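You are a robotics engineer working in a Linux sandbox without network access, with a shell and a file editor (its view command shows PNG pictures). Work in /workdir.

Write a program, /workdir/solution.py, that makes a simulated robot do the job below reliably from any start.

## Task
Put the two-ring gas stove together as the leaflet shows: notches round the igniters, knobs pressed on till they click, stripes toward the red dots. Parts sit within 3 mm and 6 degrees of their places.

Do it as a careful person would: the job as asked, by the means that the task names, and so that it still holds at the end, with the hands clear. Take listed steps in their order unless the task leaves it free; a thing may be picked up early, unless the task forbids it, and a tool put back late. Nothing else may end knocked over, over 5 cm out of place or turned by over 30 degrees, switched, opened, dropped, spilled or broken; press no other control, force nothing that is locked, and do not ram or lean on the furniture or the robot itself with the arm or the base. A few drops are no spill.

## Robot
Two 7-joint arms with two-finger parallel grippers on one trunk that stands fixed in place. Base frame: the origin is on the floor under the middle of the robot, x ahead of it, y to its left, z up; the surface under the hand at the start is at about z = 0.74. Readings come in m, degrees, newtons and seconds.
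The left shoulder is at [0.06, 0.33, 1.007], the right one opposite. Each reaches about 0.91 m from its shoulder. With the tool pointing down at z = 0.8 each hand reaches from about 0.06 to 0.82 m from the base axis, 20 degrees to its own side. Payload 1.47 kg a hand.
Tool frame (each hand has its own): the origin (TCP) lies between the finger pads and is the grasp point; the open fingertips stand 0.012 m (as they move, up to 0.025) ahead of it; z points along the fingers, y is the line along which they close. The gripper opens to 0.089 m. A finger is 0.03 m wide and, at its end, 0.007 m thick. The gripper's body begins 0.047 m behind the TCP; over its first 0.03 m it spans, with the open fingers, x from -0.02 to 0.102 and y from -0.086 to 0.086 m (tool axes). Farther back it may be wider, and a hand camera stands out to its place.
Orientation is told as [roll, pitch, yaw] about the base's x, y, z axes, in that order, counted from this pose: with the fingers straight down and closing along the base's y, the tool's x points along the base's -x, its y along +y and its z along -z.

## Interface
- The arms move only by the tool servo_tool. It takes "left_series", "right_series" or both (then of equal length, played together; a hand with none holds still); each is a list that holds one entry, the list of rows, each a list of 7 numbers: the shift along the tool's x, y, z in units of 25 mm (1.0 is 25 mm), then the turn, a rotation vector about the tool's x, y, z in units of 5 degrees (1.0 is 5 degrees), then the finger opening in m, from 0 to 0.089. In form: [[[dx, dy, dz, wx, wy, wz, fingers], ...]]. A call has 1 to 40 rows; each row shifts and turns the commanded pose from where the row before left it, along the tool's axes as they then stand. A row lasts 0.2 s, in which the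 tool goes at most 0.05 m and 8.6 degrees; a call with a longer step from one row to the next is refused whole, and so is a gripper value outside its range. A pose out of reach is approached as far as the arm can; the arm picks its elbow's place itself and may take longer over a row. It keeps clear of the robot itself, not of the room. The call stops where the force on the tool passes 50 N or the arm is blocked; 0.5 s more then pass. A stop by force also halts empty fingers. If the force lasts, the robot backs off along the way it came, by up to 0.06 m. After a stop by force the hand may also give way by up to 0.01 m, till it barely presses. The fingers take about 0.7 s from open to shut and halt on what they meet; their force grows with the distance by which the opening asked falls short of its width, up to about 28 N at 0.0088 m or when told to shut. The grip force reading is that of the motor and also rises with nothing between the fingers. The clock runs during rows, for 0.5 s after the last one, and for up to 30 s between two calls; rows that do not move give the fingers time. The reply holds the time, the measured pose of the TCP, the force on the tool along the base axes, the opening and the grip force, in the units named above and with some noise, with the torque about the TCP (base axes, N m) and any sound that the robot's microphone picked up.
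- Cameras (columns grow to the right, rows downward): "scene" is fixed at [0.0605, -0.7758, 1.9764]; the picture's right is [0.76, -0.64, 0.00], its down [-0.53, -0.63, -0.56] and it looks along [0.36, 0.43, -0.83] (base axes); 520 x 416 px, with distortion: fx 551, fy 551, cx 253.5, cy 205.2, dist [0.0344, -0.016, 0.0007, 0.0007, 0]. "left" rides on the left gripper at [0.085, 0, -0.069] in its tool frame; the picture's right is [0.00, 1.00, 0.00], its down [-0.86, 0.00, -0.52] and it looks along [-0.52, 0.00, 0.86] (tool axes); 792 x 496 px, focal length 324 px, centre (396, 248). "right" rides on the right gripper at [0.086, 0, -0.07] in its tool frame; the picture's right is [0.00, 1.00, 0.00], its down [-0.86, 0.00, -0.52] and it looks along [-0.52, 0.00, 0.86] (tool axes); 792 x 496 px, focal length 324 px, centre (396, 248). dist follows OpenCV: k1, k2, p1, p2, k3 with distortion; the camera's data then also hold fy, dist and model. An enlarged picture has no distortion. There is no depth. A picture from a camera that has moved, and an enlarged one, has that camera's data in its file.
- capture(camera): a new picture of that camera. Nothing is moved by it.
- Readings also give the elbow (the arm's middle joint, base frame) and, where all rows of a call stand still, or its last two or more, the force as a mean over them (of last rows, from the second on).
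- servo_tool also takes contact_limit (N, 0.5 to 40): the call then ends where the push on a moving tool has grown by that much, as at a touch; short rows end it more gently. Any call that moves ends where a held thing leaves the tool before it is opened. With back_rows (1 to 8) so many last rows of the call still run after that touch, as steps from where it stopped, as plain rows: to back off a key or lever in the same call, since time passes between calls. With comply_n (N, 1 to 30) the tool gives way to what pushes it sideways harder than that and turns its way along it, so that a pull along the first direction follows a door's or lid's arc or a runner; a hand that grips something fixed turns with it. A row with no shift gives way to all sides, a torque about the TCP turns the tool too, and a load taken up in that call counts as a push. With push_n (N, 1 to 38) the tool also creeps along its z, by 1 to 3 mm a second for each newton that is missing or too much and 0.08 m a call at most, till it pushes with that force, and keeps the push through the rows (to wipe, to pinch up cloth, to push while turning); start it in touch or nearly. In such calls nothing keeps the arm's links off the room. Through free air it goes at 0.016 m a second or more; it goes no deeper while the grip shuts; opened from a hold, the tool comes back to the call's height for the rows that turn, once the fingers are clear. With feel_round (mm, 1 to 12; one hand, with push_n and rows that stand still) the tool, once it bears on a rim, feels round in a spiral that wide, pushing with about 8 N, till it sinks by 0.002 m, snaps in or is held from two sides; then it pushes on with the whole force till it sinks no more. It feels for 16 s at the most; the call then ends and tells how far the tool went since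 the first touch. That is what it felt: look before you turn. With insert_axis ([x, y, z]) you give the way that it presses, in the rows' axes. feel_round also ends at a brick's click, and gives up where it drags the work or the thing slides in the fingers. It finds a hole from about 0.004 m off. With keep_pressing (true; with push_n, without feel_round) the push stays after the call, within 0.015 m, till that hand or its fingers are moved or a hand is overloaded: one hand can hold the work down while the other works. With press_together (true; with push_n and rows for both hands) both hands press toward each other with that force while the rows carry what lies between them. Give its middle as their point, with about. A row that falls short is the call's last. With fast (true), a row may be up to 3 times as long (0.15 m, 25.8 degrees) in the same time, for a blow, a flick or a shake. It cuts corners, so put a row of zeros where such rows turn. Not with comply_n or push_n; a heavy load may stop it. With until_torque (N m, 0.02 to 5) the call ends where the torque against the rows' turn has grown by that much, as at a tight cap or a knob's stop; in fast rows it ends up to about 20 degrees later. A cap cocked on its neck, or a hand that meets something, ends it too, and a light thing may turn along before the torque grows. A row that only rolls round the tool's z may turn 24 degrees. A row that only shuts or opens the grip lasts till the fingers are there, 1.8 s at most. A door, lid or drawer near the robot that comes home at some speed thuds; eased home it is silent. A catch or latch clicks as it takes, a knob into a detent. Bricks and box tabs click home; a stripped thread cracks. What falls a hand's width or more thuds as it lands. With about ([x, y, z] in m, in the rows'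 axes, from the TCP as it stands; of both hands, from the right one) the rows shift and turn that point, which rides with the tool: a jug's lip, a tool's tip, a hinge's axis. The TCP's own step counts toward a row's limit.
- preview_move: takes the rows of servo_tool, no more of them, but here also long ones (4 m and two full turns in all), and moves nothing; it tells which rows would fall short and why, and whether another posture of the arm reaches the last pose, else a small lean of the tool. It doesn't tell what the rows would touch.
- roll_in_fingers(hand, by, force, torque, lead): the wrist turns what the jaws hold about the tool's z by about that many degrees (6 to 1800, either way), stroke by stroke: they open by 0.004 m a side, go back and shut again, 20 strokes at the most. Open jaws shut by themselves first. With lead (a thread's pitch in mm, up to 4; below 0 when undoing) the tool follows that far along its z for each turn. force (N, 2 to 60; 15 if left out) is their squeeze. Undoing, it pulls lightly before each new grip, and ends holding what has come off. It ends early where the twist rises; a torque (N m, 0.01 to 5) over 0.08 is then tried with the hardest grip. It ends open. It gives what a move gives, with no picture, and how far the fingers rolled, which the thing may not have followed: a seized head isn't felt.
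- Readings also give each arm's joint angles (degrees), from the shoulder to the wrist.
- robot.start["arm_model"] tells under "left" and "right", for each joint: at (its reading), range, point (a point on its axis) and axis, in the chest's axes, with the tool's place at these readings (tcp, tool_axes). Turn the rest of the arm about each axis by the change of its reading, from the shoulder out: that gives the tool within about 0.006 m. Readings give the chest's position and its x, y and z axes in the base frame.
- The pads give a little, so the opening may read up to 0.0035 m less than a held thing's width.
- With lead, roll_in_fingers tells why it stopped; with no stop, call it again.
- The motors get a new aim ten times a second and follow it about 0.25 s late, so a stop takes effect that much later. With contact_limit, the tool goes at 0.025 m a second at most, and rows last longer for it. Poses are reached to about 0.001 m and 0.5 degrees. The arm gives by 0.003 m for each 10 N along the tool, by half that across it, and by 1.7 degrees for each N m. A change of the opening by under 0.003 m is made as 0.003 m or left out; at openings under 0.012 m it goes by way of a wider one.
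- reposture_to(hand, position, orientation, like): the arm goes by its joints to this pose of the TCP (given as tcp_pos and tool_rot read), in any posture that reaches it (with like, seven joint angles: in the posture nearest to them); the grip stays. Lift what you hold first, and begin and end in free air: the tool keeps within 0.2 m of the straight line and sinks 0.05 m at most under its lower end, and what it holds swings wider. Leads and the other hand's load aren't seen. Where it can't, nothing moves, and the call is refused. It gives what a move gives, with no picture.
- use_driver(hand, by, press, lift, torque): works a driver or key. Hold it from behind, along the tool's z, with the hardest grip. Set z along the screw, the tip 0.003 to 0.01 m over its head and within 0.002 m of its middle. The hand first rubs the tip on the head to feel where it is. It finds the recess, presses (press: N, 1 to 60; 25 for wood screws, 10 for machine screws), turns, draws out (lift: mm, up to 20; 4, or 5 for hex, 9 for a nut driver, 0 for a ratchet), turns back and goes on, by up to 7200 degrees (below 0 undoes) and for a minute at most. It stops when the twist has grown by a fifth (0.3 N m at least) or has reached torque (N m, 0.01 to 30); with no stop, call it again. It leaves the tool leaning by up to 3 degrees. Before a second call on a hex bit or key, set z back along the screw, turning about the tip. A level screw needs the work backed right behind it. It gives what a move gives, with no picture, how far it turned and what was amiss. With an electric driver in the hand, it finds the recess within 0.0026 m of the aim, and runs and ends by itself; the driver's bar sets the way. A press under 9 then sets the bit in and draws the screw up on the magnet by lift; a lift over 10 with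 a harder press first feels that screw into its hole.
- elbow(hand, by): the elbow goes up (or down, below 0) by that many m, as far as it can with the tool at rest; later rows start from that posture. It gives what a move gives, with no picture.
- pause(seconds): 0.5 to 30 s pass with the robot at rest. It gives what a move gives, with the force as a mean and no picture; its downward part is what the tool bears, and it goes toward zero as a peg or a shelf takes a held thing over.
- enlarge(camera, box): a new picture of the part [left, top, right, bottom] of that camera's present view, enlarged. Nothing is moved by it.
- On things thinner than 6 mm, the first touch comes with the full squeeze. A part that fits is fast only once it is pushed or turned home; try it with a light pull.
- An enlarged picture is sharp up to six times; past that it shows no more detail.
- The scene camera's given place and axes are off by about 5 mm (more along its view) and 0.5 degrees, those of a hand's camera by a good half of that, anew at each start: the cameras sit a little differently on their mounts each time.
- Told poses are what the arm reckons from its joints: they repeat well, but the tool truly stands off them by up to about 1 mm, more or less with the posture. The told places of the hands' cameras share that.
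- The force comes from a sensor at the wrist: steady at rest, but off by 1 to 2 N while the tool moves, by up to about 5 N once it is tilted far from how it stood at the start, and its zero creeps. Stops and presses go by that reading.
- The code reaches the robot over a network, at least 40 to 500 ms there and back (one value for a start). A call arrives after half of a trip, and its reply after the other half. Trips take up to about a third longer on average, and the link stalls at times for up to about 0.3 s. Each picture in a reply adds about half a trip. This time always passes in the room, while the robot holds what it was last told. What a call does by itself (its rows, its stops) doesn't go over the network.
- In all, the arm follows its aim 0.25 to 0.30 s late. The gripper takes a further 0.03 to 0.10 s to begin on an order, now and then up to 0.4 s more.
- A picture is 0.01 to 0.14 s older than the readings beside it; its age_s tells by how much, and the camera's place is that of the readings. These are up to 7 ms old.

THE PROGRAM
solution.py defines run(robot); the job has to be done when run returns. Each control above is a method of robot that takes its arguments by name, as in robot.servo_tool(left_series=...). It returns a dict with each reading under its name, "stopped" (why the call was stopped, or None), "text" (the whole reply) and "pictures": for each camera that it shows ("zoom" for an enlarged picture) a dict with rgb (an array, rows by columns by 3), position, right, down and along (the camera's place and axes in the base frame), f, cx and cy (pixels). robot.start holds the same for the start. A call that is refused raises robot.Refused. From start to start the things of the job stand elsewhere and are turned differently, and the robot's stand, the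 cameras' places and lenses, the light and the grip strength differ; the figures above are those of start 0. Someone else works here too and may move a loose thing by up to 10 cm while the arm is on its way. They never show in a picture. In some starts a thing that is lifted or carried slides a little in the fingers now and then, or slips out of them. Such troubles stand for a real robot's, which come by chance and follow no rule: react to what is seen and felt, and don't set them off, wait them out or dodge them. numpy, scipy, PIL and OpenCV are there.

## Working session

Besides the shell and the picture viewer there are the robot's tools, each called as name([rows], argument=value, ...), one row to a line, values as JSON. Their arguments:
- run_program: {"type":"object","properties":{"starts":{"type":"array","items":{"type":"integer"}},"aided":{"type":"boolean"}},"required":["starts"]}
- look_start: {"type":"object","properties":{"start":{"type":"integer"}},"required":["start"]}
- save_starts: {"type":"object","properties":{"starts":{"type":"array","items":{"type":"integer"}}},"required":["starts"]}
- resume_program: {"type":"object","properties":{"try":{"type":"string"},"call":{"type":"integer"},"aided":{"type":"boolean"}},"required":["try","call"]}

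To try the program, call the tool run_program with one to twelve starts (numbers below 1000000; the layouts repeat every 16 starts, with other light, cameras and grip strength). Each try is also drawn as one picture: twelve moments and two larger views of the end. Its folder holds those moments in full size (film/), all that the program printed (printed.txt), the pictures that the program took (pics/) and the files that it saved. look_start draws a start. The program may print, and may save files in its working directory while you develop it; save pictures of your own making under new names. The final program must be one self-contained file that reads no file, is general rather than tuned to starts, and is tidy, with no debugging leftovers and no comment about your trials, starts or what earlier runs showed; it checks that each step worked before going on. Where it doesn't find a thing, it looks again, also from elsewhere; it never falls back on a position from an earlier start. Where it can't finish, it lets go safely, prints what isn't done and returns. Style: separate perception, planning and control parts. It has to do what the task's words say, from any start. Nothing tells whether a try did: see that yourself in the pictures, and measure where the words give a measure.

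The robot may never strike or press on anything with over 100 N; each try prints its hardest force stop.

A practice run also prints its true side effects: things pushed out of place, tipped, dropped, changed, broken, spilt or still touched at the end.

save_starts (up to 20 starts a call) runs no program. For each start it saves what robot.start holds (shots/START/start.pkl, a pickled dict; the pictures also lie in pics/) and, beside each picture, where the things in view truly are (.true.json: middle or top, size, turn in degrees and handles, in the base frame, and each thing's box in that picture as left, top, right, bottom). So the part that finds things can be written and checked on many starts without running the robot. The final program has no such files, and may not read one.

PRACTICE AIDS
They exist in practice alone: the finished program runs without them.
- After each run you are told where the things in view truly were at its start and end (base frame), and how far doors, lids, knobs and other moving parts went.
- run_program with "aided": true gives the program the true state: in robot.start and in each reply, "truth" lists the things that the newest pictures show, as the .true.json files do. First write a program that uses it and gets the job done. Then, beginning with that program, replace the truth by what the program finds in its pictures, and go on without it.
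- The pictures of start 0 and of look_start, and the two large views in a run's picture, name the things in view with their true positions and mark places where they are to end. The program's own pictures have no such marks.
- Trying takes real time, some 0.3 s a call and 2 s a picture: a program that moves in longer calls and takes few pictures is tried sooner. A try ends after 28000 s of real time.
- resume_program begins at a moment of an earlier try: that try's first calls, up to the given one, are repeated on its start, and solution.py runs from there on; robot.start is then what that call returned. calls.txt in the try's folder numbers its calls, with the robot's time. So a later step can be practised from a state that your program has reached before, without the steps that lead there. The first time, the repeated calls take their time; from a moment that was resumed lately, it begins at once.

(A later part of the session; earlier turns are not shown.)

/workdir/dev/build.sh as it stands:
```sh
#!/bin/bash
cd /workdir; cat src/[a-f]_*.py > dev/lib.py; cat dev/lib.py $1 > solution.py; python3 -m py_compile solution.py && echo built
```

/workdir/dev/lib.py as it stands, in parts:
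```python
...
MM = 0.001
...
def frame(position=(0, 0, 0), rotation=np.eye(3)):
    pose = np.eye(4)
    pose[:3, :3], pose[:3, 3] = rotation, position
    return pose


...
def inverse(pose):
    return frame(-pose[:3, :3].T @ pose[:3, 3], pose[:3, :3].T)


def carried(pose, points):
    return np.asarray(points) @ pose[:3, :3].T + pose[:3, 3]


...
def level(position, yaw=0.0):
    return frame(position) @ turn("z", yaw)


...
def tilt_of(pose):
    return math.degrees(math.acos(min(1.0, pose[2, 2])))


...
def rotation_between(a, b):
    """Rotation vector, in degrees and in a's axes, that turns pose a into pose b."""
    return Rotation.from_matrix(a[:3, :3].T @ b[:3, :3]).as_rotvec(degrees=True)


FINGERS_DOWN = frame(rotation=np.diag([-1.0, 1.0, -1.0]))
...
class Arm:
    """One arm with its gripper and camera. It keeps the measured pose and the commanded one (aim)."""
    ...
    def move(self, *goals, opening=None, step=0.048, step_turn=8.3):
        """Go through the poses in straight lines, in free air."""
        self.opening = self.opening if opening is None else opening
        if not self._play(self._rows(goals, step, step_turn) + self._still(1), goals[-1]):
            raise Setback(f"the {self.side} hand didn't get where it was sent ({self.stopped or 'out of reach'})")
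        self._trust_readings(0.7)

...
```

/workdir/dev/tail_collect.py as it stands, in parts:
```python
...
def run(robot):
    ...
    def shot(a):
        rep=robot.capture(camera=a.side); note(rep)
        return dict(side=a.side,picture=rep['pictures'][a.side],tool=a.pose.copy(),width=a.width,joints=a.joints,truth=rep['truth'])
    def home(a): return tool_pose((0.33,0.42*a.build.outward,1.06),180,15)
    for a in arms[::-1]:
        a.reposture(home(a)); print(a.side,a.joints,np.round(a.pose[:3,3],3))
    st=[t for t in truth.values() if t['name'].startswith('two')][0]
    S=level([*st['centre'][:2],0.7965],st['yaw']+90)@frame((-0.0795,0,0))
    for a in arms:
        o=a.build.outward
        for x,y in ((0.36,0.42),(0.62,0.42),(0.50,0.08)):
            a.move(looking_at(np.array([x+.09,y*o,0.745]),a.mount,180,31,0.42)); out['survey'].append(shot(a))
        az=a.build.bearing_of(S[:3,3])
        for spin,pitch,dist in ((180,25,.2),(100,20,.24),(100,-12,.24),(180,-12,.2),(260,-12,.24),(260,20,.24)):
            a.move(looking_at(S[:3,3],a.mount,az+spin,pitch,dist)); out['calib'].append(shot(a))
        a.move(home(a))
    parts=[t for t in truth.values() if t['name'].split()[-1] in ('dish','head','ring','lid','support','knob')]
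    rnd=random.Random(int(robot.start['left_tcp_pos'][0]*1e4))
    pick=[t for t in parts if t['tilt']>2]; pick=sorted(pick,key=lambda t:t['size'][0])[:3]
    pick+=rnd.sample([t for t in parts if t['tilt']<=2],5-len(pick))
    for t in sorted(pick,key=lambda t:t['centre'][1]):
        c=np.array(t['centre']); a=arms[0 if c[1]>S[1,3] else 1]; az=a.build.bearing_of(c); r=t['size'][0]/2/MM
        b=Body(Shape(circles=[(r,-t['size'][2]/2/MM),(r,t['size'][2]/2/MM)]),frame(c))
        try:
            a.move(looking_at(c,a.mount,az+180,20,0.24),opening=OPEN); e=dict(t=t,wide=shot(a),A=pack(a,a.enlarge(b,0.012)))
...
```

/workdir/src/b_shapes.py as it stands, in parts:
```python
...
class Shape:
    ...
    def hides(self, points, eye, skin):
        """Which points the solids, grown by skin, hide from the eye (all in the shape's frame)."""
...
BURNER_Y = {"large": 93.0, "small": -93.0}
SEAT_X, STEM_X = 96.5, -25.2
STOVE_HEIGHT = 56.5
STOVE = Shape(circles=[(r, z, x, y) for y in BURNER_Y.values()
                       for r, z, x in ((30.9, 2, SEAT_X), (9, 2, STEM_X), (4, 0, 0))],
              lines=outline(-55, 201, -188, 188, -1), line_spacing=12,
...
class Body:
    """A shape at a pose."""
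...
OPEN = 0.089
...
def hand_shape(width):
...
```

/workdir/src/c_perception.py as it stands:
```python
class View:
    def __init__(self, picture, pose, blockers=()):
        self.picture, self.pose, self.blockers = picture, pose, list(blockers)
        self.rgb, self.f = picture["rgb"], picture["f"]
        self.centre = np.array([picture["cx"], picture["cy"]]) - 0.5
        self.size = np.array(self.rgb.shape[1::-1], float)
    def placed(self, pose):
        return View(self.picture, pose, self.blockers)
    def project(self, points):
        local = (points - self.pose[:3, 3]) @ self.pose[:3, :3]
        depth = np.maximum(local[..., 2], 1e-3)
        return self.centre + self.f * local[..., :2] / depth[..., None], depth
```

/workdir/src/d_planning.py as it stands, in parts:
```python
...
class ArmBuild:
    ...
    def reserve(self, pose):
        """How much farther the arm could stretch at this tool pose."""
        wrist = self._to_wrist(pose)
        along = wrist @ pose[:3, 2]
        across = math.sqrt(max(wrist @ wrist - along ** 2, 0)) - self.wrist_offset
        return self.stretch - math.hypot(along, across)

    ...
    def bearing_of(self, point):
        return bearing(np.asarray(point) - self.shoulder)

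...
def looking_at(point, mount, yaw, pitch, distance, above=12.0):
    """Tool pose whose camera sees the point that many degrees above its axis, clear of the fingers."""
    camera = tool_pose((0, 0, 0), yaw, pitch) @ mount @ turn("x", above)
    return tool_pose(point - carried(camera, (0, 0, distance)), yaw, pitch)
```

View /tmp/t.png

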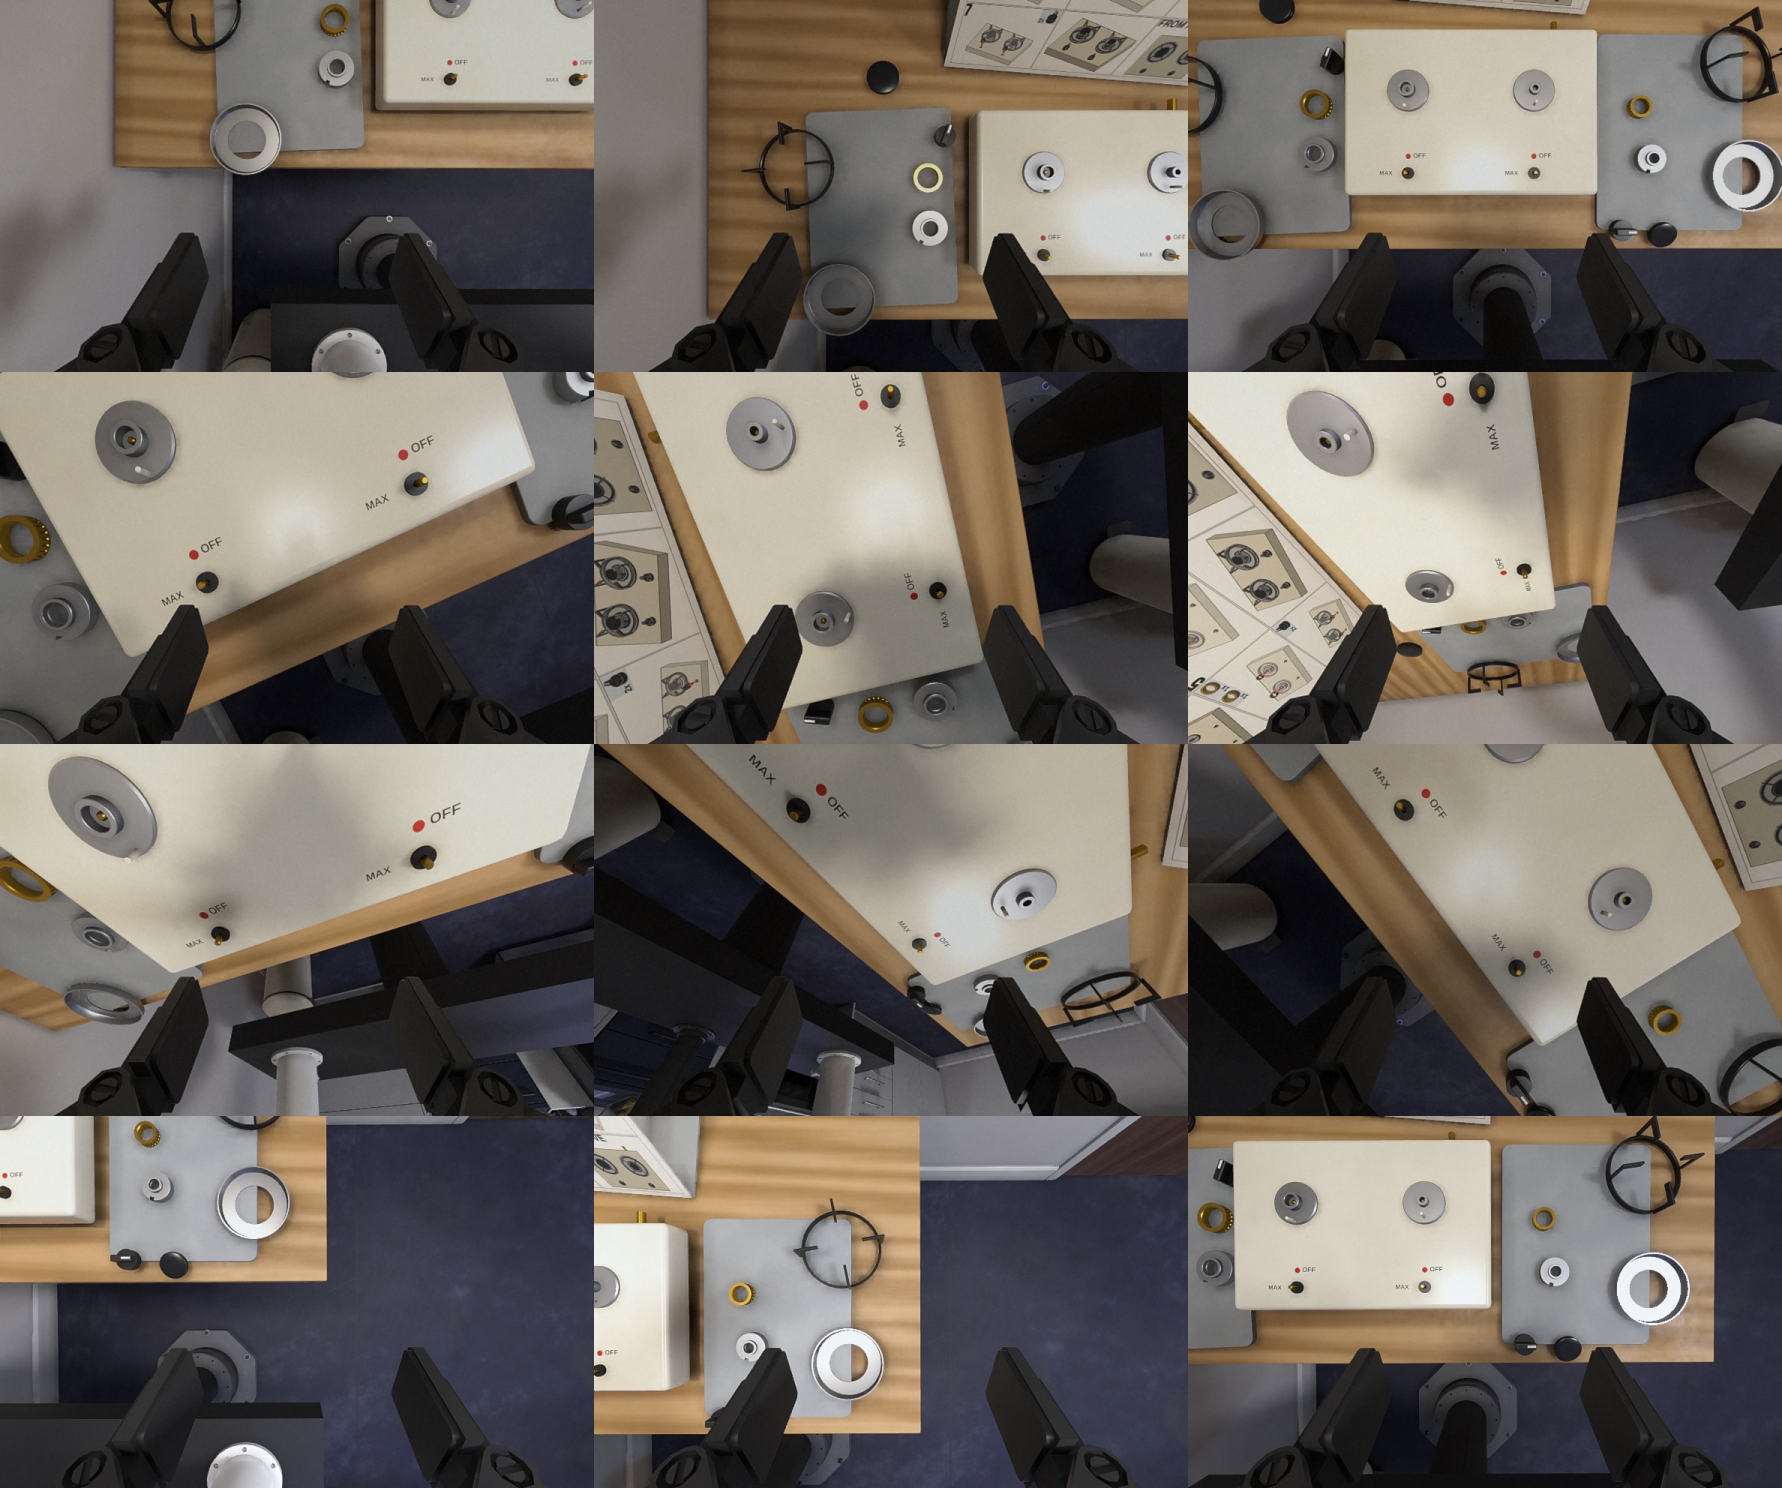

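```bash
cd /workdir && python3 - <<'E'
p='src/d_planning.py'
s=open(p).read()
s+='''def calibration_poses(build, lens, stove, count=6):
    """Tool poses, turned as differently as the arm allows, from which both red dots are seen."""
    dots, azimuth = carried(stove, DOTS), build.bearing_of(stove[:3, 3])
    options = [looking_at(stove[:3, 3], lens.pose, azimuth + spin, pitch, 0.24)
               for spin in range(100, 261, 20) for pitch in range(-12, 37, 8)]
    options = [pose for pose in options if build.reserve(pose) > 0.02
               and lens.placed(pose @ lens.pose).sees(dots, [Body(hand_shape(OPEN), pose)], 0.012).all()]
    chosen = options[:1]
    while 0 < len(chosen) < count:
        chosen.append(max(options, key=lambda pose: min(np.linalg.norm(rotation_between(pose, c)) for c in chosen)))
    return sorted(chosen, key=build.spin)


'''
open(p,'w').write(s)
p='src/b_shapes.py'
s=open(p).read()
s=s.replace('STOVE_HEIGHT = 56.5\n','STOVE_HEIGHT = 56.5\nDOTS = np.array([(0, y, 0) for y in BURNER_Y.values()]) * MM\n')
open(p,'w').write(s)
p='src/c_perception.py'
s=open(p).read()
s+='''    def sees(self, points, bodies, margin):
        pixels, depth = self.project(points)
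        border = (margin * self.f / depth)[:, None]
        seen = ((pixels > border) & (pixels < self.size - border)).all(1)
        for body in bodies:
            back = inverse(body.pose)
            seen &= ~body.shape.hides(carried(back, points), carried(back, self.pose[:3, 3]), margin)
        return seen
'''
open(p,'w').write(s)
p='dev/tail_collect.py'
s=open(p).read()
a=s.index("        for x,y in ((0.36")
b=s.index("        a.move(home(a))\n    parts")
s=s[:a]+'''        try:
            for x,y,pitch in ((0.45,0.40,31),(0.70,0.40,40),(0.62,0.10,40)):
                a.move(looking_at(np.array([x,y*o,0.745]),a.mount,180,pitch,0.42)); out['survey'].append(shot(a))
            for p in calibration_poses(a.build,a.lens,S):
                a.move(p); out['calib'].append(shot(a))
        except Setback as ex: print('setback',ex)
'''+s[b:]
open(p,'w').write(s)
E
dev/build.sh dev/tail_collect.py && python3 - <<'E'
import sys,pickle,json,glob; sys.path.insert(0,'dev')
from lib import *
class R: pass
for n in range(16):
    r=R(); r.start=pickle.load(open(f'shots/{n}/start.pkl','rb'))
    st=[t for t in json.load(open(glob.glob(f'shots/{n}/pics/*scene.true.json')[0]))['things'] if t['name'].startswith('two')][0]
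    S=level([*st['centre'][:2],0.7965],st['yaw']+90)@frame((-0.0795,0,0))
    o=[]
    for s in ('left','right'):
        a=Arm(r,s); ps=calibration_poses(a.build,a.lens,S)
        o.append([(int(a.build.spin(p)),int(tilt_of(p@FINGERS_DOWN))) for p in ps])
        if n==0: print([ (round(a.build.reserve(looking_at(np.array([x,y*a.build.outward,0.745]),a.mount,180,pitch,0.42)),3), looking_at(np.array([x,y*a.build.outward,0.745]),a.mount,180,pitch,0.42)[:3,3].round(2)) for x,y,pitch in ((0.45,0.40,31),(0.70,0.40,40),(0.62,0.10,40))])
    print(n,S[:2,3].round(2),*o)
E
```

```text
built
[(np.float64(0.403), array([0.33, 0.4 , 1.05])), (np.float64(0.334), array([0.53, 0.4 , 1.03])), (np.float64(0.329), array([0.45, 0.1 , 1.03]))]
[(np.float64(0.405), array([ 0.33, -0.4 ,  1.05])), (np.float64(0.335), array([ 0.53, -0.4 ,  1.03])), (np.float64(0.329), array([ 0.45, -0.1 ,  1.03]))]
0 [ 0.55 -0.05] [(97, 36), (106, 12), (141, 3), (179, 19), (239, 36), (268, 12)] [(94, 36), (107, 12), (141, 4), (179, 12), (233, 12), (284, 36)]
1 [0.55 0.  ] [(95, 36), (107, 12), (141, 4), (180, 11), (233, 11), (283, 35)] [(95, 36), (107, 12), (141, 3), (179, 12), (233, 12), (283, 36)]
2 [0.6 0. ] [(97, 36), (106, 12), (141, 3), (180, 12), (253, 12), (282, 36)] [(97, 36), (106, 12), (179, 12), (222, 3), (253, 12), (282, 36)]
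3 [ 0.55 -0.05] [(97, 36), (106, 12), (141, 3), (179, 20), (218, 4), (268, 12)] [(94, 36), (107, 11), (141, 3), (180, 12), (233, 12), (284, 36)]
4 [0.5  0.05] [(92, 36), (108, 12), (141, 3), (179, 3), (233, 12), (281, 27)] [(95, 36), (107, 12), (141, 3), (180, 12), (233, 12), (284, 36)]
5 [0.55 0.1 ] [(93, 36), (107, 12), (141, 3), (179, 12), (233, 12), (285, 36)] [(98, 36), (106, 12), (180, 12), (218, 3), (253, 12), (281, 36)]
6 [0.6 0.1] [(95, 36), (107, 12), (141, 3), (180, 12), (233, 12), (283, 36)] [(112, 12), (149, 36), (179, 3), (210, 36), (221, 4), (260, 36)]
7 [ 0.59 -0.05] [(98, 36), (101, 3), (158, 3), (179, 35), (222, 4), (272, 20)] [(96, 36), (107, 12), (141, 3), (180, 12), (234, 12), (283, 36)]
8 [0.59 0.1 ] [(95, 36), (107, 12), (141, 4), (180, 12), (233, 12), (284, 36)] [(117, 4), (149, 36), (201, 3), (237, 36), (242, 3), (280, 36)]
9 [0.45 0.  ] [(91, 36), (108, 12), (180, 3), (215, 12), (245, 36), (276, 20)] [(91, 36), (108, 12), (141, 3), (179, 12), (233, 12), (287, 36)]
10 [0.45 0.05] [(89, 36), (108, 12), (141, 3), (180, 12), (232, 12), (288, 36)] [(93, 36), (107, 12), (141, 3), (180, 12), (233, 12), (285, 36)]
11 [ 0.5  -0.05] [(107, 12), (118, 36), (179, 3), (215, 12), (241, 36), (269, 12)] [(92, 36), (108, 12), (141, 3), (180, 12), (233, 12), (286, 36)]
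12 [0.55 0.05] [(94, 36), (107, 12), (141, 3), (179, 12), (233, 11), (284, 36)] [(96, 36), (106, 12), (141, 3), (179, 12), (234, 12), (282, 36)]
13 [0.55 0.  ] [(95, 36), (107, 12), (180, 12), (234, 12), (236, 27), (283, 36)] [(95, 36), (107, 12), (180, 12), (233, 12), (236, 27), (283, 36)]
14 [0.5  0.05] [(92, 36), (108, 12), (141, 3), (179, 12), (233, 12), (286, 36)] [(95, 36), (107, 12), (141, 3), (179, 12), (233, 12), (284, 36)]
15 [0.6 0.1] [(95, 36), (107, 12), (141, 3), (180, 12), (233, 12), (283, 36)] [(112, 12), (149, 36), (179, 3), (210, 36), (222, 3), (260, 36)]
```

run_program(starts=[16,17,18,19,20,21,22,23], aided=true)

```text
start 16: the program crashed; ended at 34 s after 21 calls; force stops 0; side effects: none; picture: runs/010_start16/film.png
truly, at the start (base frame, m): two-ring gas stove middle [0.627, -0.05, 0.778], turned -90.0 degrees; drip dish middle [0.503, 0.383, 0.755], turned -101.0 degrees; large burner head middle [0.574, 0.222, 0.757], turned -126.0 degrees; large flame ring middle [0.656, 0.22, 0.754], turned -91.0 degrees; large burner lid middle [0.734, 0.219, 0.753], turned -91.0 degrees; round pan support middle [0.749, 0.355, 0.772], turned -36.0 degrees; drip dish middle [0.511, -0.437, 0.755], turned -90.0 degrees; small burner head middle [0.586, -0.29, 0.757], turned -64.0 degrees; small flame ring middle [0.653, -0.307, 0.754], turned -90.0 degrees; small burner lid middle [0.501, -0.552, 0.744], turned 20.0 degrees; round pan support middle [0.721, -0.435, 0.772], turned 146.0 degrees; stove knob middle [0.446, 0.131, 0.753], turned -57.0 degrees; stove knob middle [0.439, -0.086, 0.753], turned 93.0 degrees; grey drying board middle [0.606, -0.385, 0.744], turned -90.0 degrees
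truly, at the end (base frame, m): two-ring gas stove middle [0.627, -0.05, 0.778], turned -90.0 degrees; large flame ring middle [0.656, 0.22, 0.754], turned -91.0 degrees; large burner lid middle [0.734, 0.219, 0.753], turned -91.0 degrees; round pan support middle [0.749, 0.355, 0.772], turned -36.0 degrees; drip dish middle [0.511, -0.437, 0.755], turned -90.0 degrees; small burner head middle [0.586, -0.29, 0.757], turned -64.0 degrees; small flame ring middle [0.653, -0.307, 0.754], turned -90.0 degrees; small burner lid middle [0.501, -0.552, 0.744], turned 20.0 degrees; round pan support middle [0.721, -0.435, 0.772], turned 146.0 degrees; stove knob middle [0.446, 0.131, 0.753], turned -57.0 degrees; stove knob middle [0.439, -0.086, 0.753], turned 93.0 degrees; grey drying board middle [0.611, 0.299, 0.744], turned -91.0 degrees; grey drying board middle [0.606, -0.385, 0.744], turned -90.0 degrees
right [-22.5, -51.5, -0.3, 146.1, 5.8, 71.5, -23.8] [ 0.33  -0.42   1.059]
left [-22.8, -51.5, -0.2, 146.1, 6.1, 71.6, -24.0] [0.33 0.42 1.06]
Traceback (most recent call last):
  File "solution.py", line 474, in run
    a.move(home(a))
    ~~~~~~^^^^^^^^^
  File "solution.py", line 437, in move
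    raise Setback(f"the {self.side} hand didn't get where it was sent ({self.stopped or 'out of reach'})")
<run_path>.Setback: the left hand didn't get where it was sent (stopped in row 13 (left hand): the arm was blocked; the commanded pose is now the measured one)

start 17: the program ran to its end; ended at 82 s after 70 calls; force stops 0; side effects: none; picture: runs/010_start17/film.png
truly, at the start (base frame, m): two-ring gas stove middle [0.627, 0.0, 0.778], turned -90.0 degrees; drip dish middle [0.517, 0.425, 0.755], turned -107.0 degrees; large burner head middle [0.556, 0.299, 0.757], turned -96.0 degrees; large flame ring middle [0.636, 0.237, 0.754], turned 76.0 degrees; large burner lid middle [0.88, 0.313, 0.744], turned -42.0 degrees; round pan support middle [0.709, 0.457, 0.772], turned -24.0 degrees; drip dish middle [0.504, -0.475, 0.755], turned 90.0 degrees; small burner head middle [0.567, -0.258, 0.757], turned 109.0 degrees; small flame ring middle [0.663, -0.274, 0.754], turned -92.0 degrees; small burner lid middle [0.74, -0.277, 0.753], turned -92.0 degrees; round pan support middle [0.696, -0.437, 0.772], turned 12.0 degrees; stove knob middle [0.418, 0.315, 0.753], turned 148.0 degrees; stove knob middle [0.452, -0.299, 0.762], turned -54.0 degrees; grey drying board middle [0.613, -0.35, 0.744], turned -92.0 degrees; grey drying board middle [0.606, 0.335, 0.744], turned -90.0 degrees
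truly, at the end (base frame, m): two-ring gas stove middle [0.627, 0.0, 0.778], turned -90.0 degrees; drip dish middle [0.517, 0.425, 0.755], turned -107.0 degrees; large burner head middle [0.556, 0.299, 0.757], turned -96.0 degrees; large flame ring middle [0.636, 0.237, 0.754], turned 76.0 degrees; large burner lid middle [0.88, 0.313, 0.744], turned -42.0 degrees; round pan support middle [0.709, 0.457, 0.772], turned -24.0 degrees; drip dish middle [0.504, -0.475, 0.755], turned 90.0 degrees; small burner head middle [0.567, -0.258, 0.757], turned 109.0 degrees; small flame ring middle [0.663, -0.274, 0.754], turned -92.0 degrees; small burner lid middle [0.74, -0.277, 0.753], turned -92.0 degrees; round pan support middle [0.696, -0.437, 0.772], turned 12.0 degrees; stove knob middle [0.418, 0.315, 0.753], turned 148.0 degrees; stove knob middle [0.452, -0.299, 0.762], turned -54.0 degrees; grey drying board middle [0.606, 0.335, 0.744], turned -90.0 degrees; grey drying board middle [0.613, -0.35, 0.744], turned -92.0 degrees
right [-22.5, -51.5, -0.3, 146.1, 5.7, 71.6, -23.9] [ 0.33 -0.42  1.06]
left [-22.7, -51.3, -0.3, 146.0, 6.0, 71.6, -24.1] [0.33 0.42 1.06]

start 18: the program crashed; ended at 39 s after 21 calls; force stops 0; side effects: none; picture: runs/010_start18/film.png
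truly, at the start (base frame, m): two-ring gas stove middle [0.676, 0.0, 0.778], turned -90.0 degrees; drip dish middle [0.512, 0.412, 0.755], turned -33.0 degrees; large burner head middle [0.63, 0.268, 0.757], turned -124.0 degrees; large flame ring middle [0.712, 0.269, 0.754], turned -89.0 degrees; large burner lid middle [0.79, 0.27, 0.753], turned -89.0 degrees; round pan support middle [0.802, 0.449, 0.77], turned -127.0 degrees; drip dish middle [0.565, -0.459, 0.755], turned 66.0 degrees; small burner head middle [0.612, -0.272, 0.757], turned -52.0 degrees; small flame ring middle [0.694, -0.268, 0.754], turned -87.0 degrees; small burner lid middle [0.772, -0.264, 0.753], turned -87.0 degrees; round pan support middle [0.768, -0.37, 0.772], turned -2.0 degrees; stove knob middle [0.493, 0.077, 0.753], turned 4.0 degrees; stove knob middle [0.501, -0.116, 0.753], turned 11.0 degrees; grey drying board middle [0.651, -0.348, 0.744], turned -87.0 degrees
truly, at the end (base frame, m): two-ring gas stove middle [0.676, 0.0, 0.778], turned -90.0 degrees; drip dish middle [0.512, 0.412, 0.755], turned -33.0 degrees; large burner head middle [0.63, 0.268, 0.757], turned -124.0 degrees; large flame ring middle [0.712, 0.269, 0.754], turned -89.0 degrees; large burner lid middle [0.79, 0.27, 0.753], turned -89.0 degrees; round pan support middle [0.802, 0.449, 0.77], turned -127.0 degrees; drip dish middle [0.565, -0.459, 0.755], turned 66.0 degrees; small burner head middle [0.612, -0.272, 0.757], turned -52.0 degrees; small flame ring middle [0.694, -0.268, 0.754], turned -87.0 degrees; small burner lid middle [0.772, -0.264, 0.753], turned -87.0 degrees; round pan support middle [0.768, -0.37, 0.772], turned -2.0 degrees; stove knob middle [0.493, 0.077, 0.753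], turned 4.0 degrees; stove knob middle [0.501, -0.116, 0.753], turned 11.0 degrees
right [-22.5, -51.4, -0.2, 145.9, 5.8, 71.7, -23.8] [ 0.33 -0.42  1.06]
left [-22.9, -51.4, 0.0, 146.0, 6.0, 71.6, -24.1] [0.33 0.42 1.06]
Traceback (most recent call last):
  File "solution.py", line 474, in run
    a.move(home(a))
    ~~~~~~^^^^^^^^^
  File "solution.py", line 437, in move
    raise Setback(f"the {self.side} hand didn't get where it was sent ({self.stopped or 'out of reach'})")
<run_path>.Setback: the left hand didn't get where it was sent (stopped in row 13 (left hand): the arm was blocked; the commanded pose is now the measured one)

start 19: the program crashed; ended at 35 s after 21 calls; force stops 0; side effects: none; picture: runs/010_start19/film.png
truly, at the start (base frame, m): two-ring gas stove middle [0.627, -0.05, 0.778], turned -90.0 degrees; drip dish middle [0.519, 0.37, 0.755], turned -175.0 degrees; large burner head middle [0.58, 0.22, 0.757], turned 63.0 degrees; large flame ring middle [0.663, 0.211, 0.754], turned -87.0 degrees; large burner lid middle [0.741, 0.215, 0.753], turned -87.0 degrees; round pan support middle [0.664, 0.361, 0.772], turned 176.0 degrees; drip dish middle [0.535, -0.525, 0.755], turned -97.0 degrees; small burner head middle [0.55, -0.325, 0.757], turned -115.0 degrees; small flame ring middle [0.655, -0.395, 0.754], turned 25.0 degrees; small burner lid middle [0.671, -0.32, 0.753], turned -165.0 degrees; round pan support middle [0.735, -0.512, 0.769], turned -104.0 degrees; stove knob middle [0.443, 0.113, 0.753], turned -33.0 degrees; stove knob middle [0.441, -0.21, 0.753], turned 115.0 degrees; grey drying board middle [0.613, 0.286, 0.744], turned -87.0 degrees; grey drying board middle [0.597, -0.399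, 0.744], turned -91.0 degrees
truly, at the end (base frame, m): two-ring gas stove middle [0.627, -0.05, 0.778], turned -90.0 degrees; large flame ring middle [0.663, 0.211, 0.754], turned -87.0 degrees; large burner lid middle [0.741, 0.215, 0.753], turned -87.0 degrees; round pan support middle [0.664, 0.361, 0.772], turned 176.0 degrees; drip dish middle [0.535, -0.525, 0.755], turned -97.0 degrees; small burner head middle [0.55, -0.325, 0.757], turned -115.0 degrees; small flame ring middle [0.655, -0.395, 0.754], turned 25.0 degrees; small burner lid middle [0.671, -0.32, 0.753], turned -165.0 degrees; round pan support middle [0.735, -0.512, 0.769], turned -104.0 degrees; stove knob middle [0.443, 0.113, 0.753], turned -33.0 degrees; stove knob middle [0.441, -0.21, 0.753], turned 115.0 degrees; grey drying board middle [0.613, 0.286, 0.744], turned -87.0 degrees; grey drying board middle [0.597, -0.399, 0.744], turned -91.0 degrees
right [-23.1, -51.5, 0.2, 146.1, 6.2, 71.5, -24.1] [ 0.331 -0.42   1.06 ]
left [-23.3, -51.3, 0.2, 145.9, 6.3, 71.8, -24.3] [0.33 0.42 1.06]
Traceback (most recent call last):
  File "solution.py", line 474, in run
    a.move(home(a))
    ~~~~~~^^^^^^^^^
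  File "solution.py", line 437, in move
    raise Setback(f"the {self.side} hand didn't get where it was sent ({self.stopped or 'out of reach'})")
<run_path>.Setback: the left hand didn't get where it was sent (stopped in row 11 (left hand): the arm was blocked; the commanded pose is now the measured one)

start 20: the program ran to its end; ended at 106 s after 70 calls; force stops 0; side effects: none; picture: runs/010_start20/film.png
truly, at the start (base frame, m): two-ring gas stove middle [0.495, -0.03, 0.778], turned -180.0 degrees; drip dish middle [0.395, 0.469, 0.755], turned 50.0 degrees; large burner head middle [0.487, 0.308, 0.757], turned -88.0 degrees; large flame ring middle [0.563, 0.271, 0.754], turned -95.0 degrees; large burner lid middle [0.55, 0.166, 0.744], turned 56.0 degrees; round pan support middle [0.614, 0.498, 0.769], turned 143.0 degrees; drip dish middle [0.407, -0.428, 0.755], turned 83.0 degrees; small burner head middle [0.494, -0.277, 0.757], turned 66.0 degrees; small flame ring middle [0.558, -0.251, 0.754], turned -86.0 degrees; small burner lid middle [0.62, -0.308, 0.753], turned -21.0 degrees; round pan support middle [0.615, -0.465, 0.77], turned -84.0 degrees; stove knob middle [0.306, 0.315, 0.753], turned 148.0 degrees; stove knob middle [0.358, -0.256, 0.762], turned 63.0 degrees; grey drying board middle [0.517, -0.332, 0.744], turned -86.0 degrees
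truly, at the end (base frame, m): two-ring gas stove middle [0.495, -0.03, 0.778], turned -180.0 degrees; drip dish middle [0.395, 0.469, 0.755], turned 50.0 degrees; large burner head middle [0.487, 0.308, 0.757], turned -88.0 degrees; large flame ring middle [0.563, 0.271, 0.754], turned -95.0 degrees; large burner lid middle [0.55, 0.166, 0.744], turned 56.0 degrees; round pan support middle [0.614, 0.498, 0.769], turned 143.0 degrees; drip dish middle [0.407, -0.428, 0.755], turned 83.0 degrees; small burner head middle [0.494, -0.277, 0.757], turned 66.0 degrees; small flame ring middle [0.558, -0.251, 0.754], turned -86.0 degrees; small burner lid middle [0.62, -0.308, 0.753], turned -21.0 degrees; round pan support middle [0.615, -0.465, 0.77], turned -84.0 degrees; stove knob middle [0.306, 0.315, 0.753], turned 148.0 degrees; stove knob middle [0.358, -0.256, 0.762], turned 63.0 degrees; grey drying board middle [0.517, -0.332, 0.744], turned -86.0 degrees; grey drying board middle [0.522, 0.352, 0.744], turned -95.0 degrees; stove leaflet middle [0.858, 0.037, 0.873], turned -93.0 degrees
right [-22.5, -51.6, -0.3, 146.2, 5.9, 71.5, -23.9] [ 0.33 -0.42  1.06]
left [-22.3, -51.6, -0.5, 146.1, 5.6, 71.7, -23.6] [0.33 0.42 1.06]

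start 21: the program ran to its end; ended at 107 s after 70 calls; force stops 0; side effects: none; picture: runs/010_start21/film.png
truly, at the start (base frame, m): two-ring gas stove middle [0.626, 0.1, 0.778], turned -90.0 degrees; drip dish middle [0.441, 0.503, 0.755], turned 117.0 degrees; large burner head middle [0.557, 0.355, 0.757], turned -123.0 degrees; large flame ring middle [0.638, 0.358, 0.754], turned -88.0 degrees; large burner lid middle [0.809, 0.432, 0.744], turned -90.0 degrees; round pan support middle [0.655, 0.578, 0.77], turned -39.0 degrees; drip dish middle [0.521, -0.35, 0.755], turned 179.0 degrees; small burner head middle [0.549, -0.193, 0.757], turned -107.0 degrees; small flame ring middle [0.635, -0.176, 0.754], turned 96.0 degrees; small burner lid middle [0.422, -0.216, 0.751], turned 91.0 degrees; round pan support middle [0.708, -0.342, 0.771], turned -34.0 degrees; stove knob middle [0.707, 0.33, 0.762], turned -111.0 degrees; stove knob middle [0.431, -0.144, 0.762], turned 180.0 degrees; grey drying board middle [0.594, -0.231, 0.744], turned -90.0 degrees
truly, at the end (base frame, m): two-ring gas stove middle [0.626, 0.1, 0.778], turned -90.0 degrees; drip dish middle [0.441, 0.503, 0.755], turned 117.0 degrees; large burner head middle [0.557, 0.355, 0.757], turned -123.0 degrees; large flame ring middle [0.638, 0.358, 0.754], turned -88.0 degrees; large burner lid middle [0.809, 0.432, 0.744], turned -90.0 degrees; round pan support middle [0.655, 0.578, 0.77], turned -39.0 degrees; drip dish middle [0.521, -0.35, 0.755], turned 179.0 degrees; small burner head middle [0.549, -0.193, 0.757], turned -107.0 degrees; small flame ring middle [0.635, -0.176, 0.754], turned 96.0 degrees; small burner lid middle [0.422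, -0.216, 0.751], turned 91.0 degrees; round pan support middle [0.708, -0.342, 0.771], turned -34.0 degrees; stove knob middle [0.707, 0.33, 0.762], turned -111.0 degrees; stove knob middle [0.431, -0.144, 0.762], turned 180.0 degrees; grey drying board middle [0.594, -0.231, 0.744], turned -90.0 degrees; grey drying board middle [0.588, 0.434, 0.744], turned -88.0 degrees
right [-22.7, -51.5, -0.3, 146.1, 6.0, 71.6, -23.9] [ 0.33 -0.42  1.06]
left [-22.5, -51.8, -0.3, 146.2, 5.7, 71.5, -23.8] [0.33 0.42 1.06]

start 22: the program ran to its end; ended at 93 s after 70 calls; force stops 0; side effects: none; picture: runs/010_start22/film.png
truly, at the start (base frame, m): two-ring gas stove middle [0.676, 0.1, 0.778], turned -90.0 degrees; drip dish middle [0.572, 0.485, 0.755], turned -90.0 degrees; large burner head middle [0.632, 0.354, 0.757], turned -125.0 degrees; large flame ring middle [0.713, 0.353, 0.754], turned -90.0 degrees; large burner lid middle [0.456, 0.207, 0.744], turned -142.0 degrees; round pan support middle [0.729, 0.518, 0.772], turned 3.0 degrees; drip dish middle [0.589, -0.351, 0.755], turned -42.0 degrees; small burner head middle [0.637, -0.199, 0.757], turned -169.0 degrees; small flame ring middle [0.716, -0.159, 0.754], turned -90.0 degrees; small burner lid middle [0.794, -0.158, 0.753], turned -90.0 degrees; round pan support middle [0.82, -0.328, 0.77], turned 77.0 degrees; stove knob middle [0.487, 0.381, 0.758], turned 37.0 degrees; stove knob middle [0.476, -0.035, 0.753], turned 43.0 degrees; grey drying board middle [0.669, -0.237, 0.744], turned -90.0 degrees
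truly, at the end (base frame, m): two-ring gas stove middle [0.676, 0.1, 0.778], turned -90.0 degrees; drip dish middle [0.572, 0.485, 0.755], turned -90.0 degrees; large burner head middle [0.632, 0.354, 0.757], turned -125.0 degrees; large flame ring middle [0.713, 0.353, 0.754], turned -90.0 degrees; large burner lid middle [0.456, 0.207, 0.744], turned -142.0 degrees; round pan support middle [0.729, 0.518, 0.772], turned 3.0 degrees; drip dish middle [0.589, -0.351, 0.755], turned -42.0 degrees; small burner head middle [0.637, -0.199, 0.757], turned -169.0 degrees; small flame ring middle [0.716, -0.159, 0.754], turned -90.0 degrees; small burner lid middle [0.794, -0.158, 0.753], turned -90.0 degrees; round pan support middle [0.82, -0.328, 0.77], turned 77.0 degrees; stove knob middle [0.487, 0.381, 0.758], turned 37.0 degrees; stove knob middle [0.476, -0.035, 0.753], turned 43.0 degrees; grey drying board middle [0.669, -0.237, 0.744], turned -90.0 degrees; grey drying board middle [0.667, 0.432, 0.744], turned -90.0 degrees
right [-22.7, -51.4, -0.1, 146.0, 5.9, 71.6, -24.0] [ 0.33 -0.42  1.06]
left [-22.3, -51.4, -0.3, 146.0, 5.6, 71.6, -23.4] [0.33 0.42 1.06]

start 23: the program ran to its end; ended at 97 s after 70 calls; force stops 0; side effects: none; picture: runs/010_start23/film.png
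truly, at the start (base frame, m): two-ring gas stove middle [0.673, -0.047, 0.778], turned -89.0 degrees; drip dish middle [0.573, 0.362, 0.755], turned -97.0 degrees; large burner head middle [0.607, 0.224, 0.757], turned -128.0 degrees; large flame ring middle [0.689, 0.22, 0.754], turned -93.0 degrees; large burner lid middle [0.767, 0.216, 0.753], turned -93.0 degrees; round pan support middle [0.738, 0.365, 0.772], turned 74.0 degrees; drip dish middle [0.526, -0.515, 0.754], turned -93.0 degrees; small burner head middle [0.646, -0.343, 0.757], turned -159.0 degrees; small flame ring middle [0.707, -0.306, 0.754], turned -91.0 degrees; small burner lid middle [0.484, -0.185, 0.744], turned 177.0 degrees; round pan support middle [0.833, -0.423, 0.771], turned -27.0 degrees; stove knob middle [0.468, 0.322, 0.758], turned 34.0 degrees; stove knob middle [0.479, 0.042, 0.753], turned -32.0 degrees
truly, at the end (base frame, m): two-ring gas stove middle [0.673, -0.047, 0.778], turned -89.0 degrees; drip dish middle [0.573, 0.362, 0.755], turned -97.0 degrees; large burner head middle [0.607, 0.224, 0.757], turned -128.0 degrees; large flame ring middle [0.689, 0.22, 0.754], turned -93.0 degrees; large burner lid middle [0.767, 0.216, 0.753], turned -93.0 degrees; round pan support middle [0.738, 0.365, 0.772], turned 74.0 degrees; drip dish middle [0.526, -0.515, 0.754], turned -93.0 degrees; small burner head middle [0.646, -0.343, 0.757], turned -159.0 degrees; small flame ring middle [0.707, -0.306, 0.754], turned -91.0 degrees; small burner lid middle [0.484, -0.185, 0.744], turned 177.0 degrees; round pan support middle [0.833, -0.423, 0.771], turned -27.0 degrees; stove knob middle [0.468, 0.322, 0.758], turned 34.0 degrees; stove knob middle [0.479, 0.042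, 0.753], turned -32.0 degrees; grey drying board middle [0.646, 0.3, 0.744], turned -93.0 degrees; grey drying board middle [0.659, -0.383, 0.744], turned -91.0 degrees
right [-22.6, -51.5, -0.3, 146.2, 5.8, 71.5, -24.0] [ 0.33  -0.421  1.06 ]
left [-22.5, -51.5, -0.4, 146.0, 5.9, 71.7, -23.8] [0.33 0.42 1.06]
```

```bash
cd /workdir && tail -5 runs/010_start16/calls.txt | cut -c1-900; python3 -c "
import json
for f in ['018','020']:
    import glob
    for g in glob.glob('runs/010_start16/pics/%s*.json'%f): print(g, open(g).read()[:600])
"; ls runs/010_start16/pics runs/010_start16/film
```

```text
17 26.8 s servo_tool
18 27.0 s capture
19 29.4 s servo_tool
20 29.6 s capture
21 33.7 s servo_tool
runs/010_start16/film:
00_0s.png
01_6s.png
02_6s.png
03_12s.png
04_12s.png
05_19s.png
06_19s.png
07_27s.png
08_27s.png
09_34s.png
10_34s.png
11_34s.png

runs/010_start16/pics:
000_left.json
000_left.png
000_right.json
000_right.png
000_scene.json
000_scene.png
005_left.json
005_left.png
007_left.json
007_left.png
010_left.json
010_left.png
012_left.json
012_left.png
015_left.json
015_left.png
017_left.json
017_left.png
019_left.json
019_left.png
022_left.json
022_left.png
024_left.json
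024_left.png
```

View /workdir/runs/010_start16/film.png

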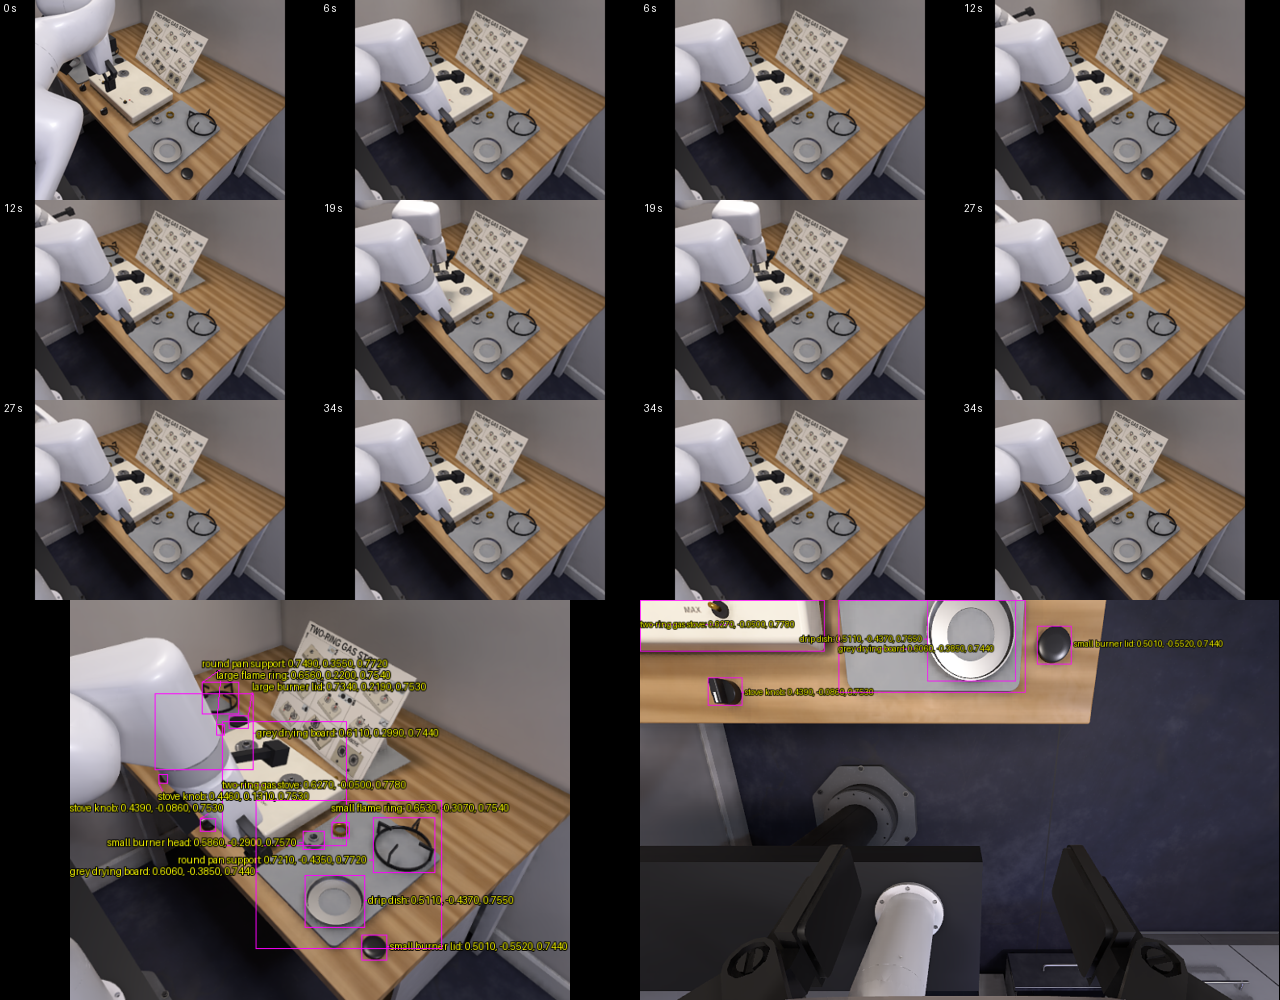

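```bash
cd /workdir && python3 - <<'E'
import sys,pickle; sys.path.insert(0,'dev')
from lib import *
s=pickle.load(open('shots/0/start.pkl','rb'))
print(s['arm_model']['left']['range'])
for n in (17,23):
    d=pickle.load(open(f'runs/010_start{n}/collect.pkl','rb'))
    for e in d['survey'][:3]+d['calib'][:6]+d['survey'][3:]+d['calib'][6:]+[c[k] for c in d['close'] for k in 'AB']:
        print(n,e['side'],e['joints'],e['tool'][:3,3].round(2))
E
cat > /tmp/tail.py <<'E'
def run(robot):
    print({k:v for k,v in robot.start.items() if k.startswith('left') or k in('stopped','text')})
E
dev/build.sh /tmp/tail.py
```

```text
[[-175.0, 175.0], [-116.0, 118.0], [-175.0, 175.0], [-3.0, 181.0], [-175.0, 175.0], [-95.0, 178.0], [-175.0, 175.0]]
17 left [-20.8, -70.0, -1.9, 161.3, 10.8, 59.9, -24.9] [0.32 0.4  1.05]
17 left [-10.3, -23.3, 1.7, 146.7, 19.8, 18.1, -25.5] [0.53 0.4  1.03]
17 left [-16.4, -40.3, 51.2, 145.8, 16.2, 28.0, 24.6] [0.45 0.1  1.03]
17 left [-3.8, 15.1, 18.4, 113.4, 40.0, 53.0, -105.6] [0.55 0.1  0.92]
17 left [29.3, 28.3, 15.2, 82.2, -19.3, 75.1, -65.2] [ 0.54 -0.02  0.95]
17 left [28.0, 17.1, 6.9, 98.7, -2.2, 60.5, 1.3] [0.53 0.01 0.95]
17 left [28.5, 33.1, -0.2, 73.0, 9.8, 81.1, 52.1] [0.57 0.01 0.95]
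17 left [49.7, 2.6, -0.8, 130.1, -52.6, 36.9, 95.1] [ 0.45 -0.01  0.92]
17 left [52.2, 25.2, -0.2, 92.2, -29.4, 69.4, 110.2] [ 0.49 -0.06  0.93]
17 right [-20.6, -69.6, -2.0, 160.8, 10.5, 60.0, -24.7] [ 0.33 -0.4   1.05]
17 right [-10.0, -23.3, 1.3, 146.6, 19.9, 18.0, -25.2] [ 0.53 -0.4   1.03]
17 right [-16.1, -40.3, 50.8, 145.7, 16.0, 28.0, 24.9] [ 0.45 -0.1   1.03]
17 right [-57.0, -49.4, 99.3, 115.2, 18.8, 45.5, 65.1] [0.46 0.04 0.92]
17 right [-114.1, -40.5, 122.3, 79.7, 43.8, 85.4, 52.3] [ 0.57 -0.02  0.95]
17 right [-109.3, -38.2, 125.3, 80.8, 32.8, 80.5, 20.3] [ 0.55 -0.    0.95]
17 right [-90.1, -14.4, 120.4, 114.0, 17.3, 47.5, -12.3] [ 0.51 -0.02  0.95]
17 right [-113.2, -40.0, 138.1, 72.0, 14.9, 82.2, -66.1] [0.55 0.03 0.95]
17 right [-142.6, -33.2, 145.8, 88.8, 52.4, 82.5, -124.7] [ 0.59 -0.09  0.92]
17 right [-139.9, 33.6, 119.6, 150.8, -51.2, 36.6, 36.6] [ 0.45 -0.46  0.9 ]
17 right [-81.3, 25.1, 65.9, 125.7, -31.4, 48.2, 30.7] [ 0.51 -0.48  0.84]
17 right [-139.0, 46.4, 139.2, 164.2, -46.4, 41.4, 32.8] [ 0.39 -0.3   0.91]
17 right [-93.3, 25.2, 98.4, 140.7, -34.0, 48.5, -33.7] [ 0.45 -0.3   0.85]
17 left [36.2, -56.7, -40.5, 170.5, -49.5, 46.9, 34.4] [0.36 0.32 0.9 ]
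17 left [66.2, -20.2, -65.4, 148.7, -27.2, 43.2, 26.5] [0.42 0.32 0.84]
17 left [44.5, -32.3, -58.9, 151.4, -49.6, 35.1, 35.4] [0.46 0.41 0.9 ]
17 left [102.9, -25.9, -111.9, 126.2, -33.1, 48.2, 15.5] [0.52 0.42 0.84]
17 left [115.2, -28.2, -120.6, 111.0, -39.2, 39.0, 26.2] [0.65 0.45 0.92]
17 left [139.5, -55.4, -127.9, 67.7, -42.1, 75.6, -4.6] [0.71 0.46 0.87]
23 left [-20.7, -68.9, -2.0, 160.7, 10.4, 59.9, -24.7] [0.33 0.4  1.05]
23 left [-10.0, -23.4, 1.3, 146.6, 19.5, 18.2, -25.5] [0.53 0.4  1.03]
23 left [-16.1, -39.7, 50.8, 145.8, 15.5, 27.7, 24.7] [0.45 0.1  1.03]
23 left [-11.1, 50.0, 43.5, 70.1, 4.2, 72.2, -95.7] [0.64 0.04 0.92]
23 left [21.1, 44.0, 28.7, 59.6, -23.6, 82.1, -68.8] [ 0.59 -0.05  0.95]
23 left [-25.1, 19.6, 50.9, 119.1, 28.5, 28.8, -77.0] [0.57 0.05 0.92]
23 left [14.0, 21.5, 24.7, 97.8, -11.7, 50.8, 7.7] [ 0.56 -0.02  0.95]
23 left [37.8, 13.4, 11.3, 116.7, -53.3, 39.2, 92.4] [ 0.5  -0.06  0.92]
23 left [40.6, 37.3, 10.4, 70.9, -27.2, 75.1, 101.3] [ 0.55 -0.09  0.94]
23 right [-20.5, -69.3, -2.0, 160.7, 10.6, 60.3, -24.7] [ 0.33 -0.4   1.05]
23 right [-10.1, -23.6, 1.6, 147.0, 19.9, 17.8, -24.9] [ 0.53 -0.4   1.03]
23 right [-16.4, -40.5, 51.2, 146.0, 16.8, 27.7, 24.3] [ 0.45 -0.1   1.03]
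23 right [-66.8, -49.5, 101.5, 111.9, 18.6, 46.3, 65.2] [0.51 0.   0.92]
23 right [-123.6, -42.7, 124.4, 75.1, 44.5, 86.5, 53.0] [ 0.61 -0.07  0.95]
23 right [-119.0, -40.7, 127.6, 75.6, 33.2, 82.4, 21.3] [ 0.6  -0.05  0.95]
23 right [-101.0, -17.8, 124.0, 110.2, 20.3, 49.2, -14.2] [ 0.56 -0.07  0.95]
23 right [-123.1, -42.6, 140.7, 66.5, 15.0, 84.1, -65.6] [ 0.6  -0.02  0.95]
23 right [-148.2, -36.8, 143.5, 84.5, 54.8, 84.8, -124.3] [ 0.62 -0.14  0.92]
23 right [-137.8, 24.2, 114.3, 145.6, -43.3, 30.9, 31.4] [ 0.47 -0.49  0.9 ]
23 right [-70.9, 25.4, 52.4, 118.7, -26.9, 48.6, 71.7] [ 0.53 -0.51  0.84]
23 right [-41.1, 50.2, 52.8, 76.6, -48.4, 53.7, 24.1] [ 0.77 -0.42  0.92]
23 right [-27.1, 65.6, 46.9, 50.4, -48.9, 58.2, 17.4] [ 0.83 -0.42  0.87]
23 right [-109.0, 34.0, 123.4, 155.4, -52.6, 34.3, 37.4] [ 0.43 -0.21  0.89]
23 right [-44.2, 20.1, 63.8, 131.2, -26.7, 42.9, 42.3] [ 0.48 -0.18  0.82]
23 left [40.1, 15.6, -31.0, 119.0, 15.2, 28.5, -10.9] [0.63 0.23 0.9 ]
23 left [34.1, 46.0, -34.5, 80.1, 27.3, 62.3, 36.9] [0.69 0.22 0.83]
23 left [34.0, -38.7, -37.9, 162.9, -40.7, 34.4, 28.4] [0.41 0.32 0.9 ]
23 left [80.8, -4.8, -79.9, 139.7, -7.0, 41.3, -37.9] [0.47 0.32 0.85]
built
```

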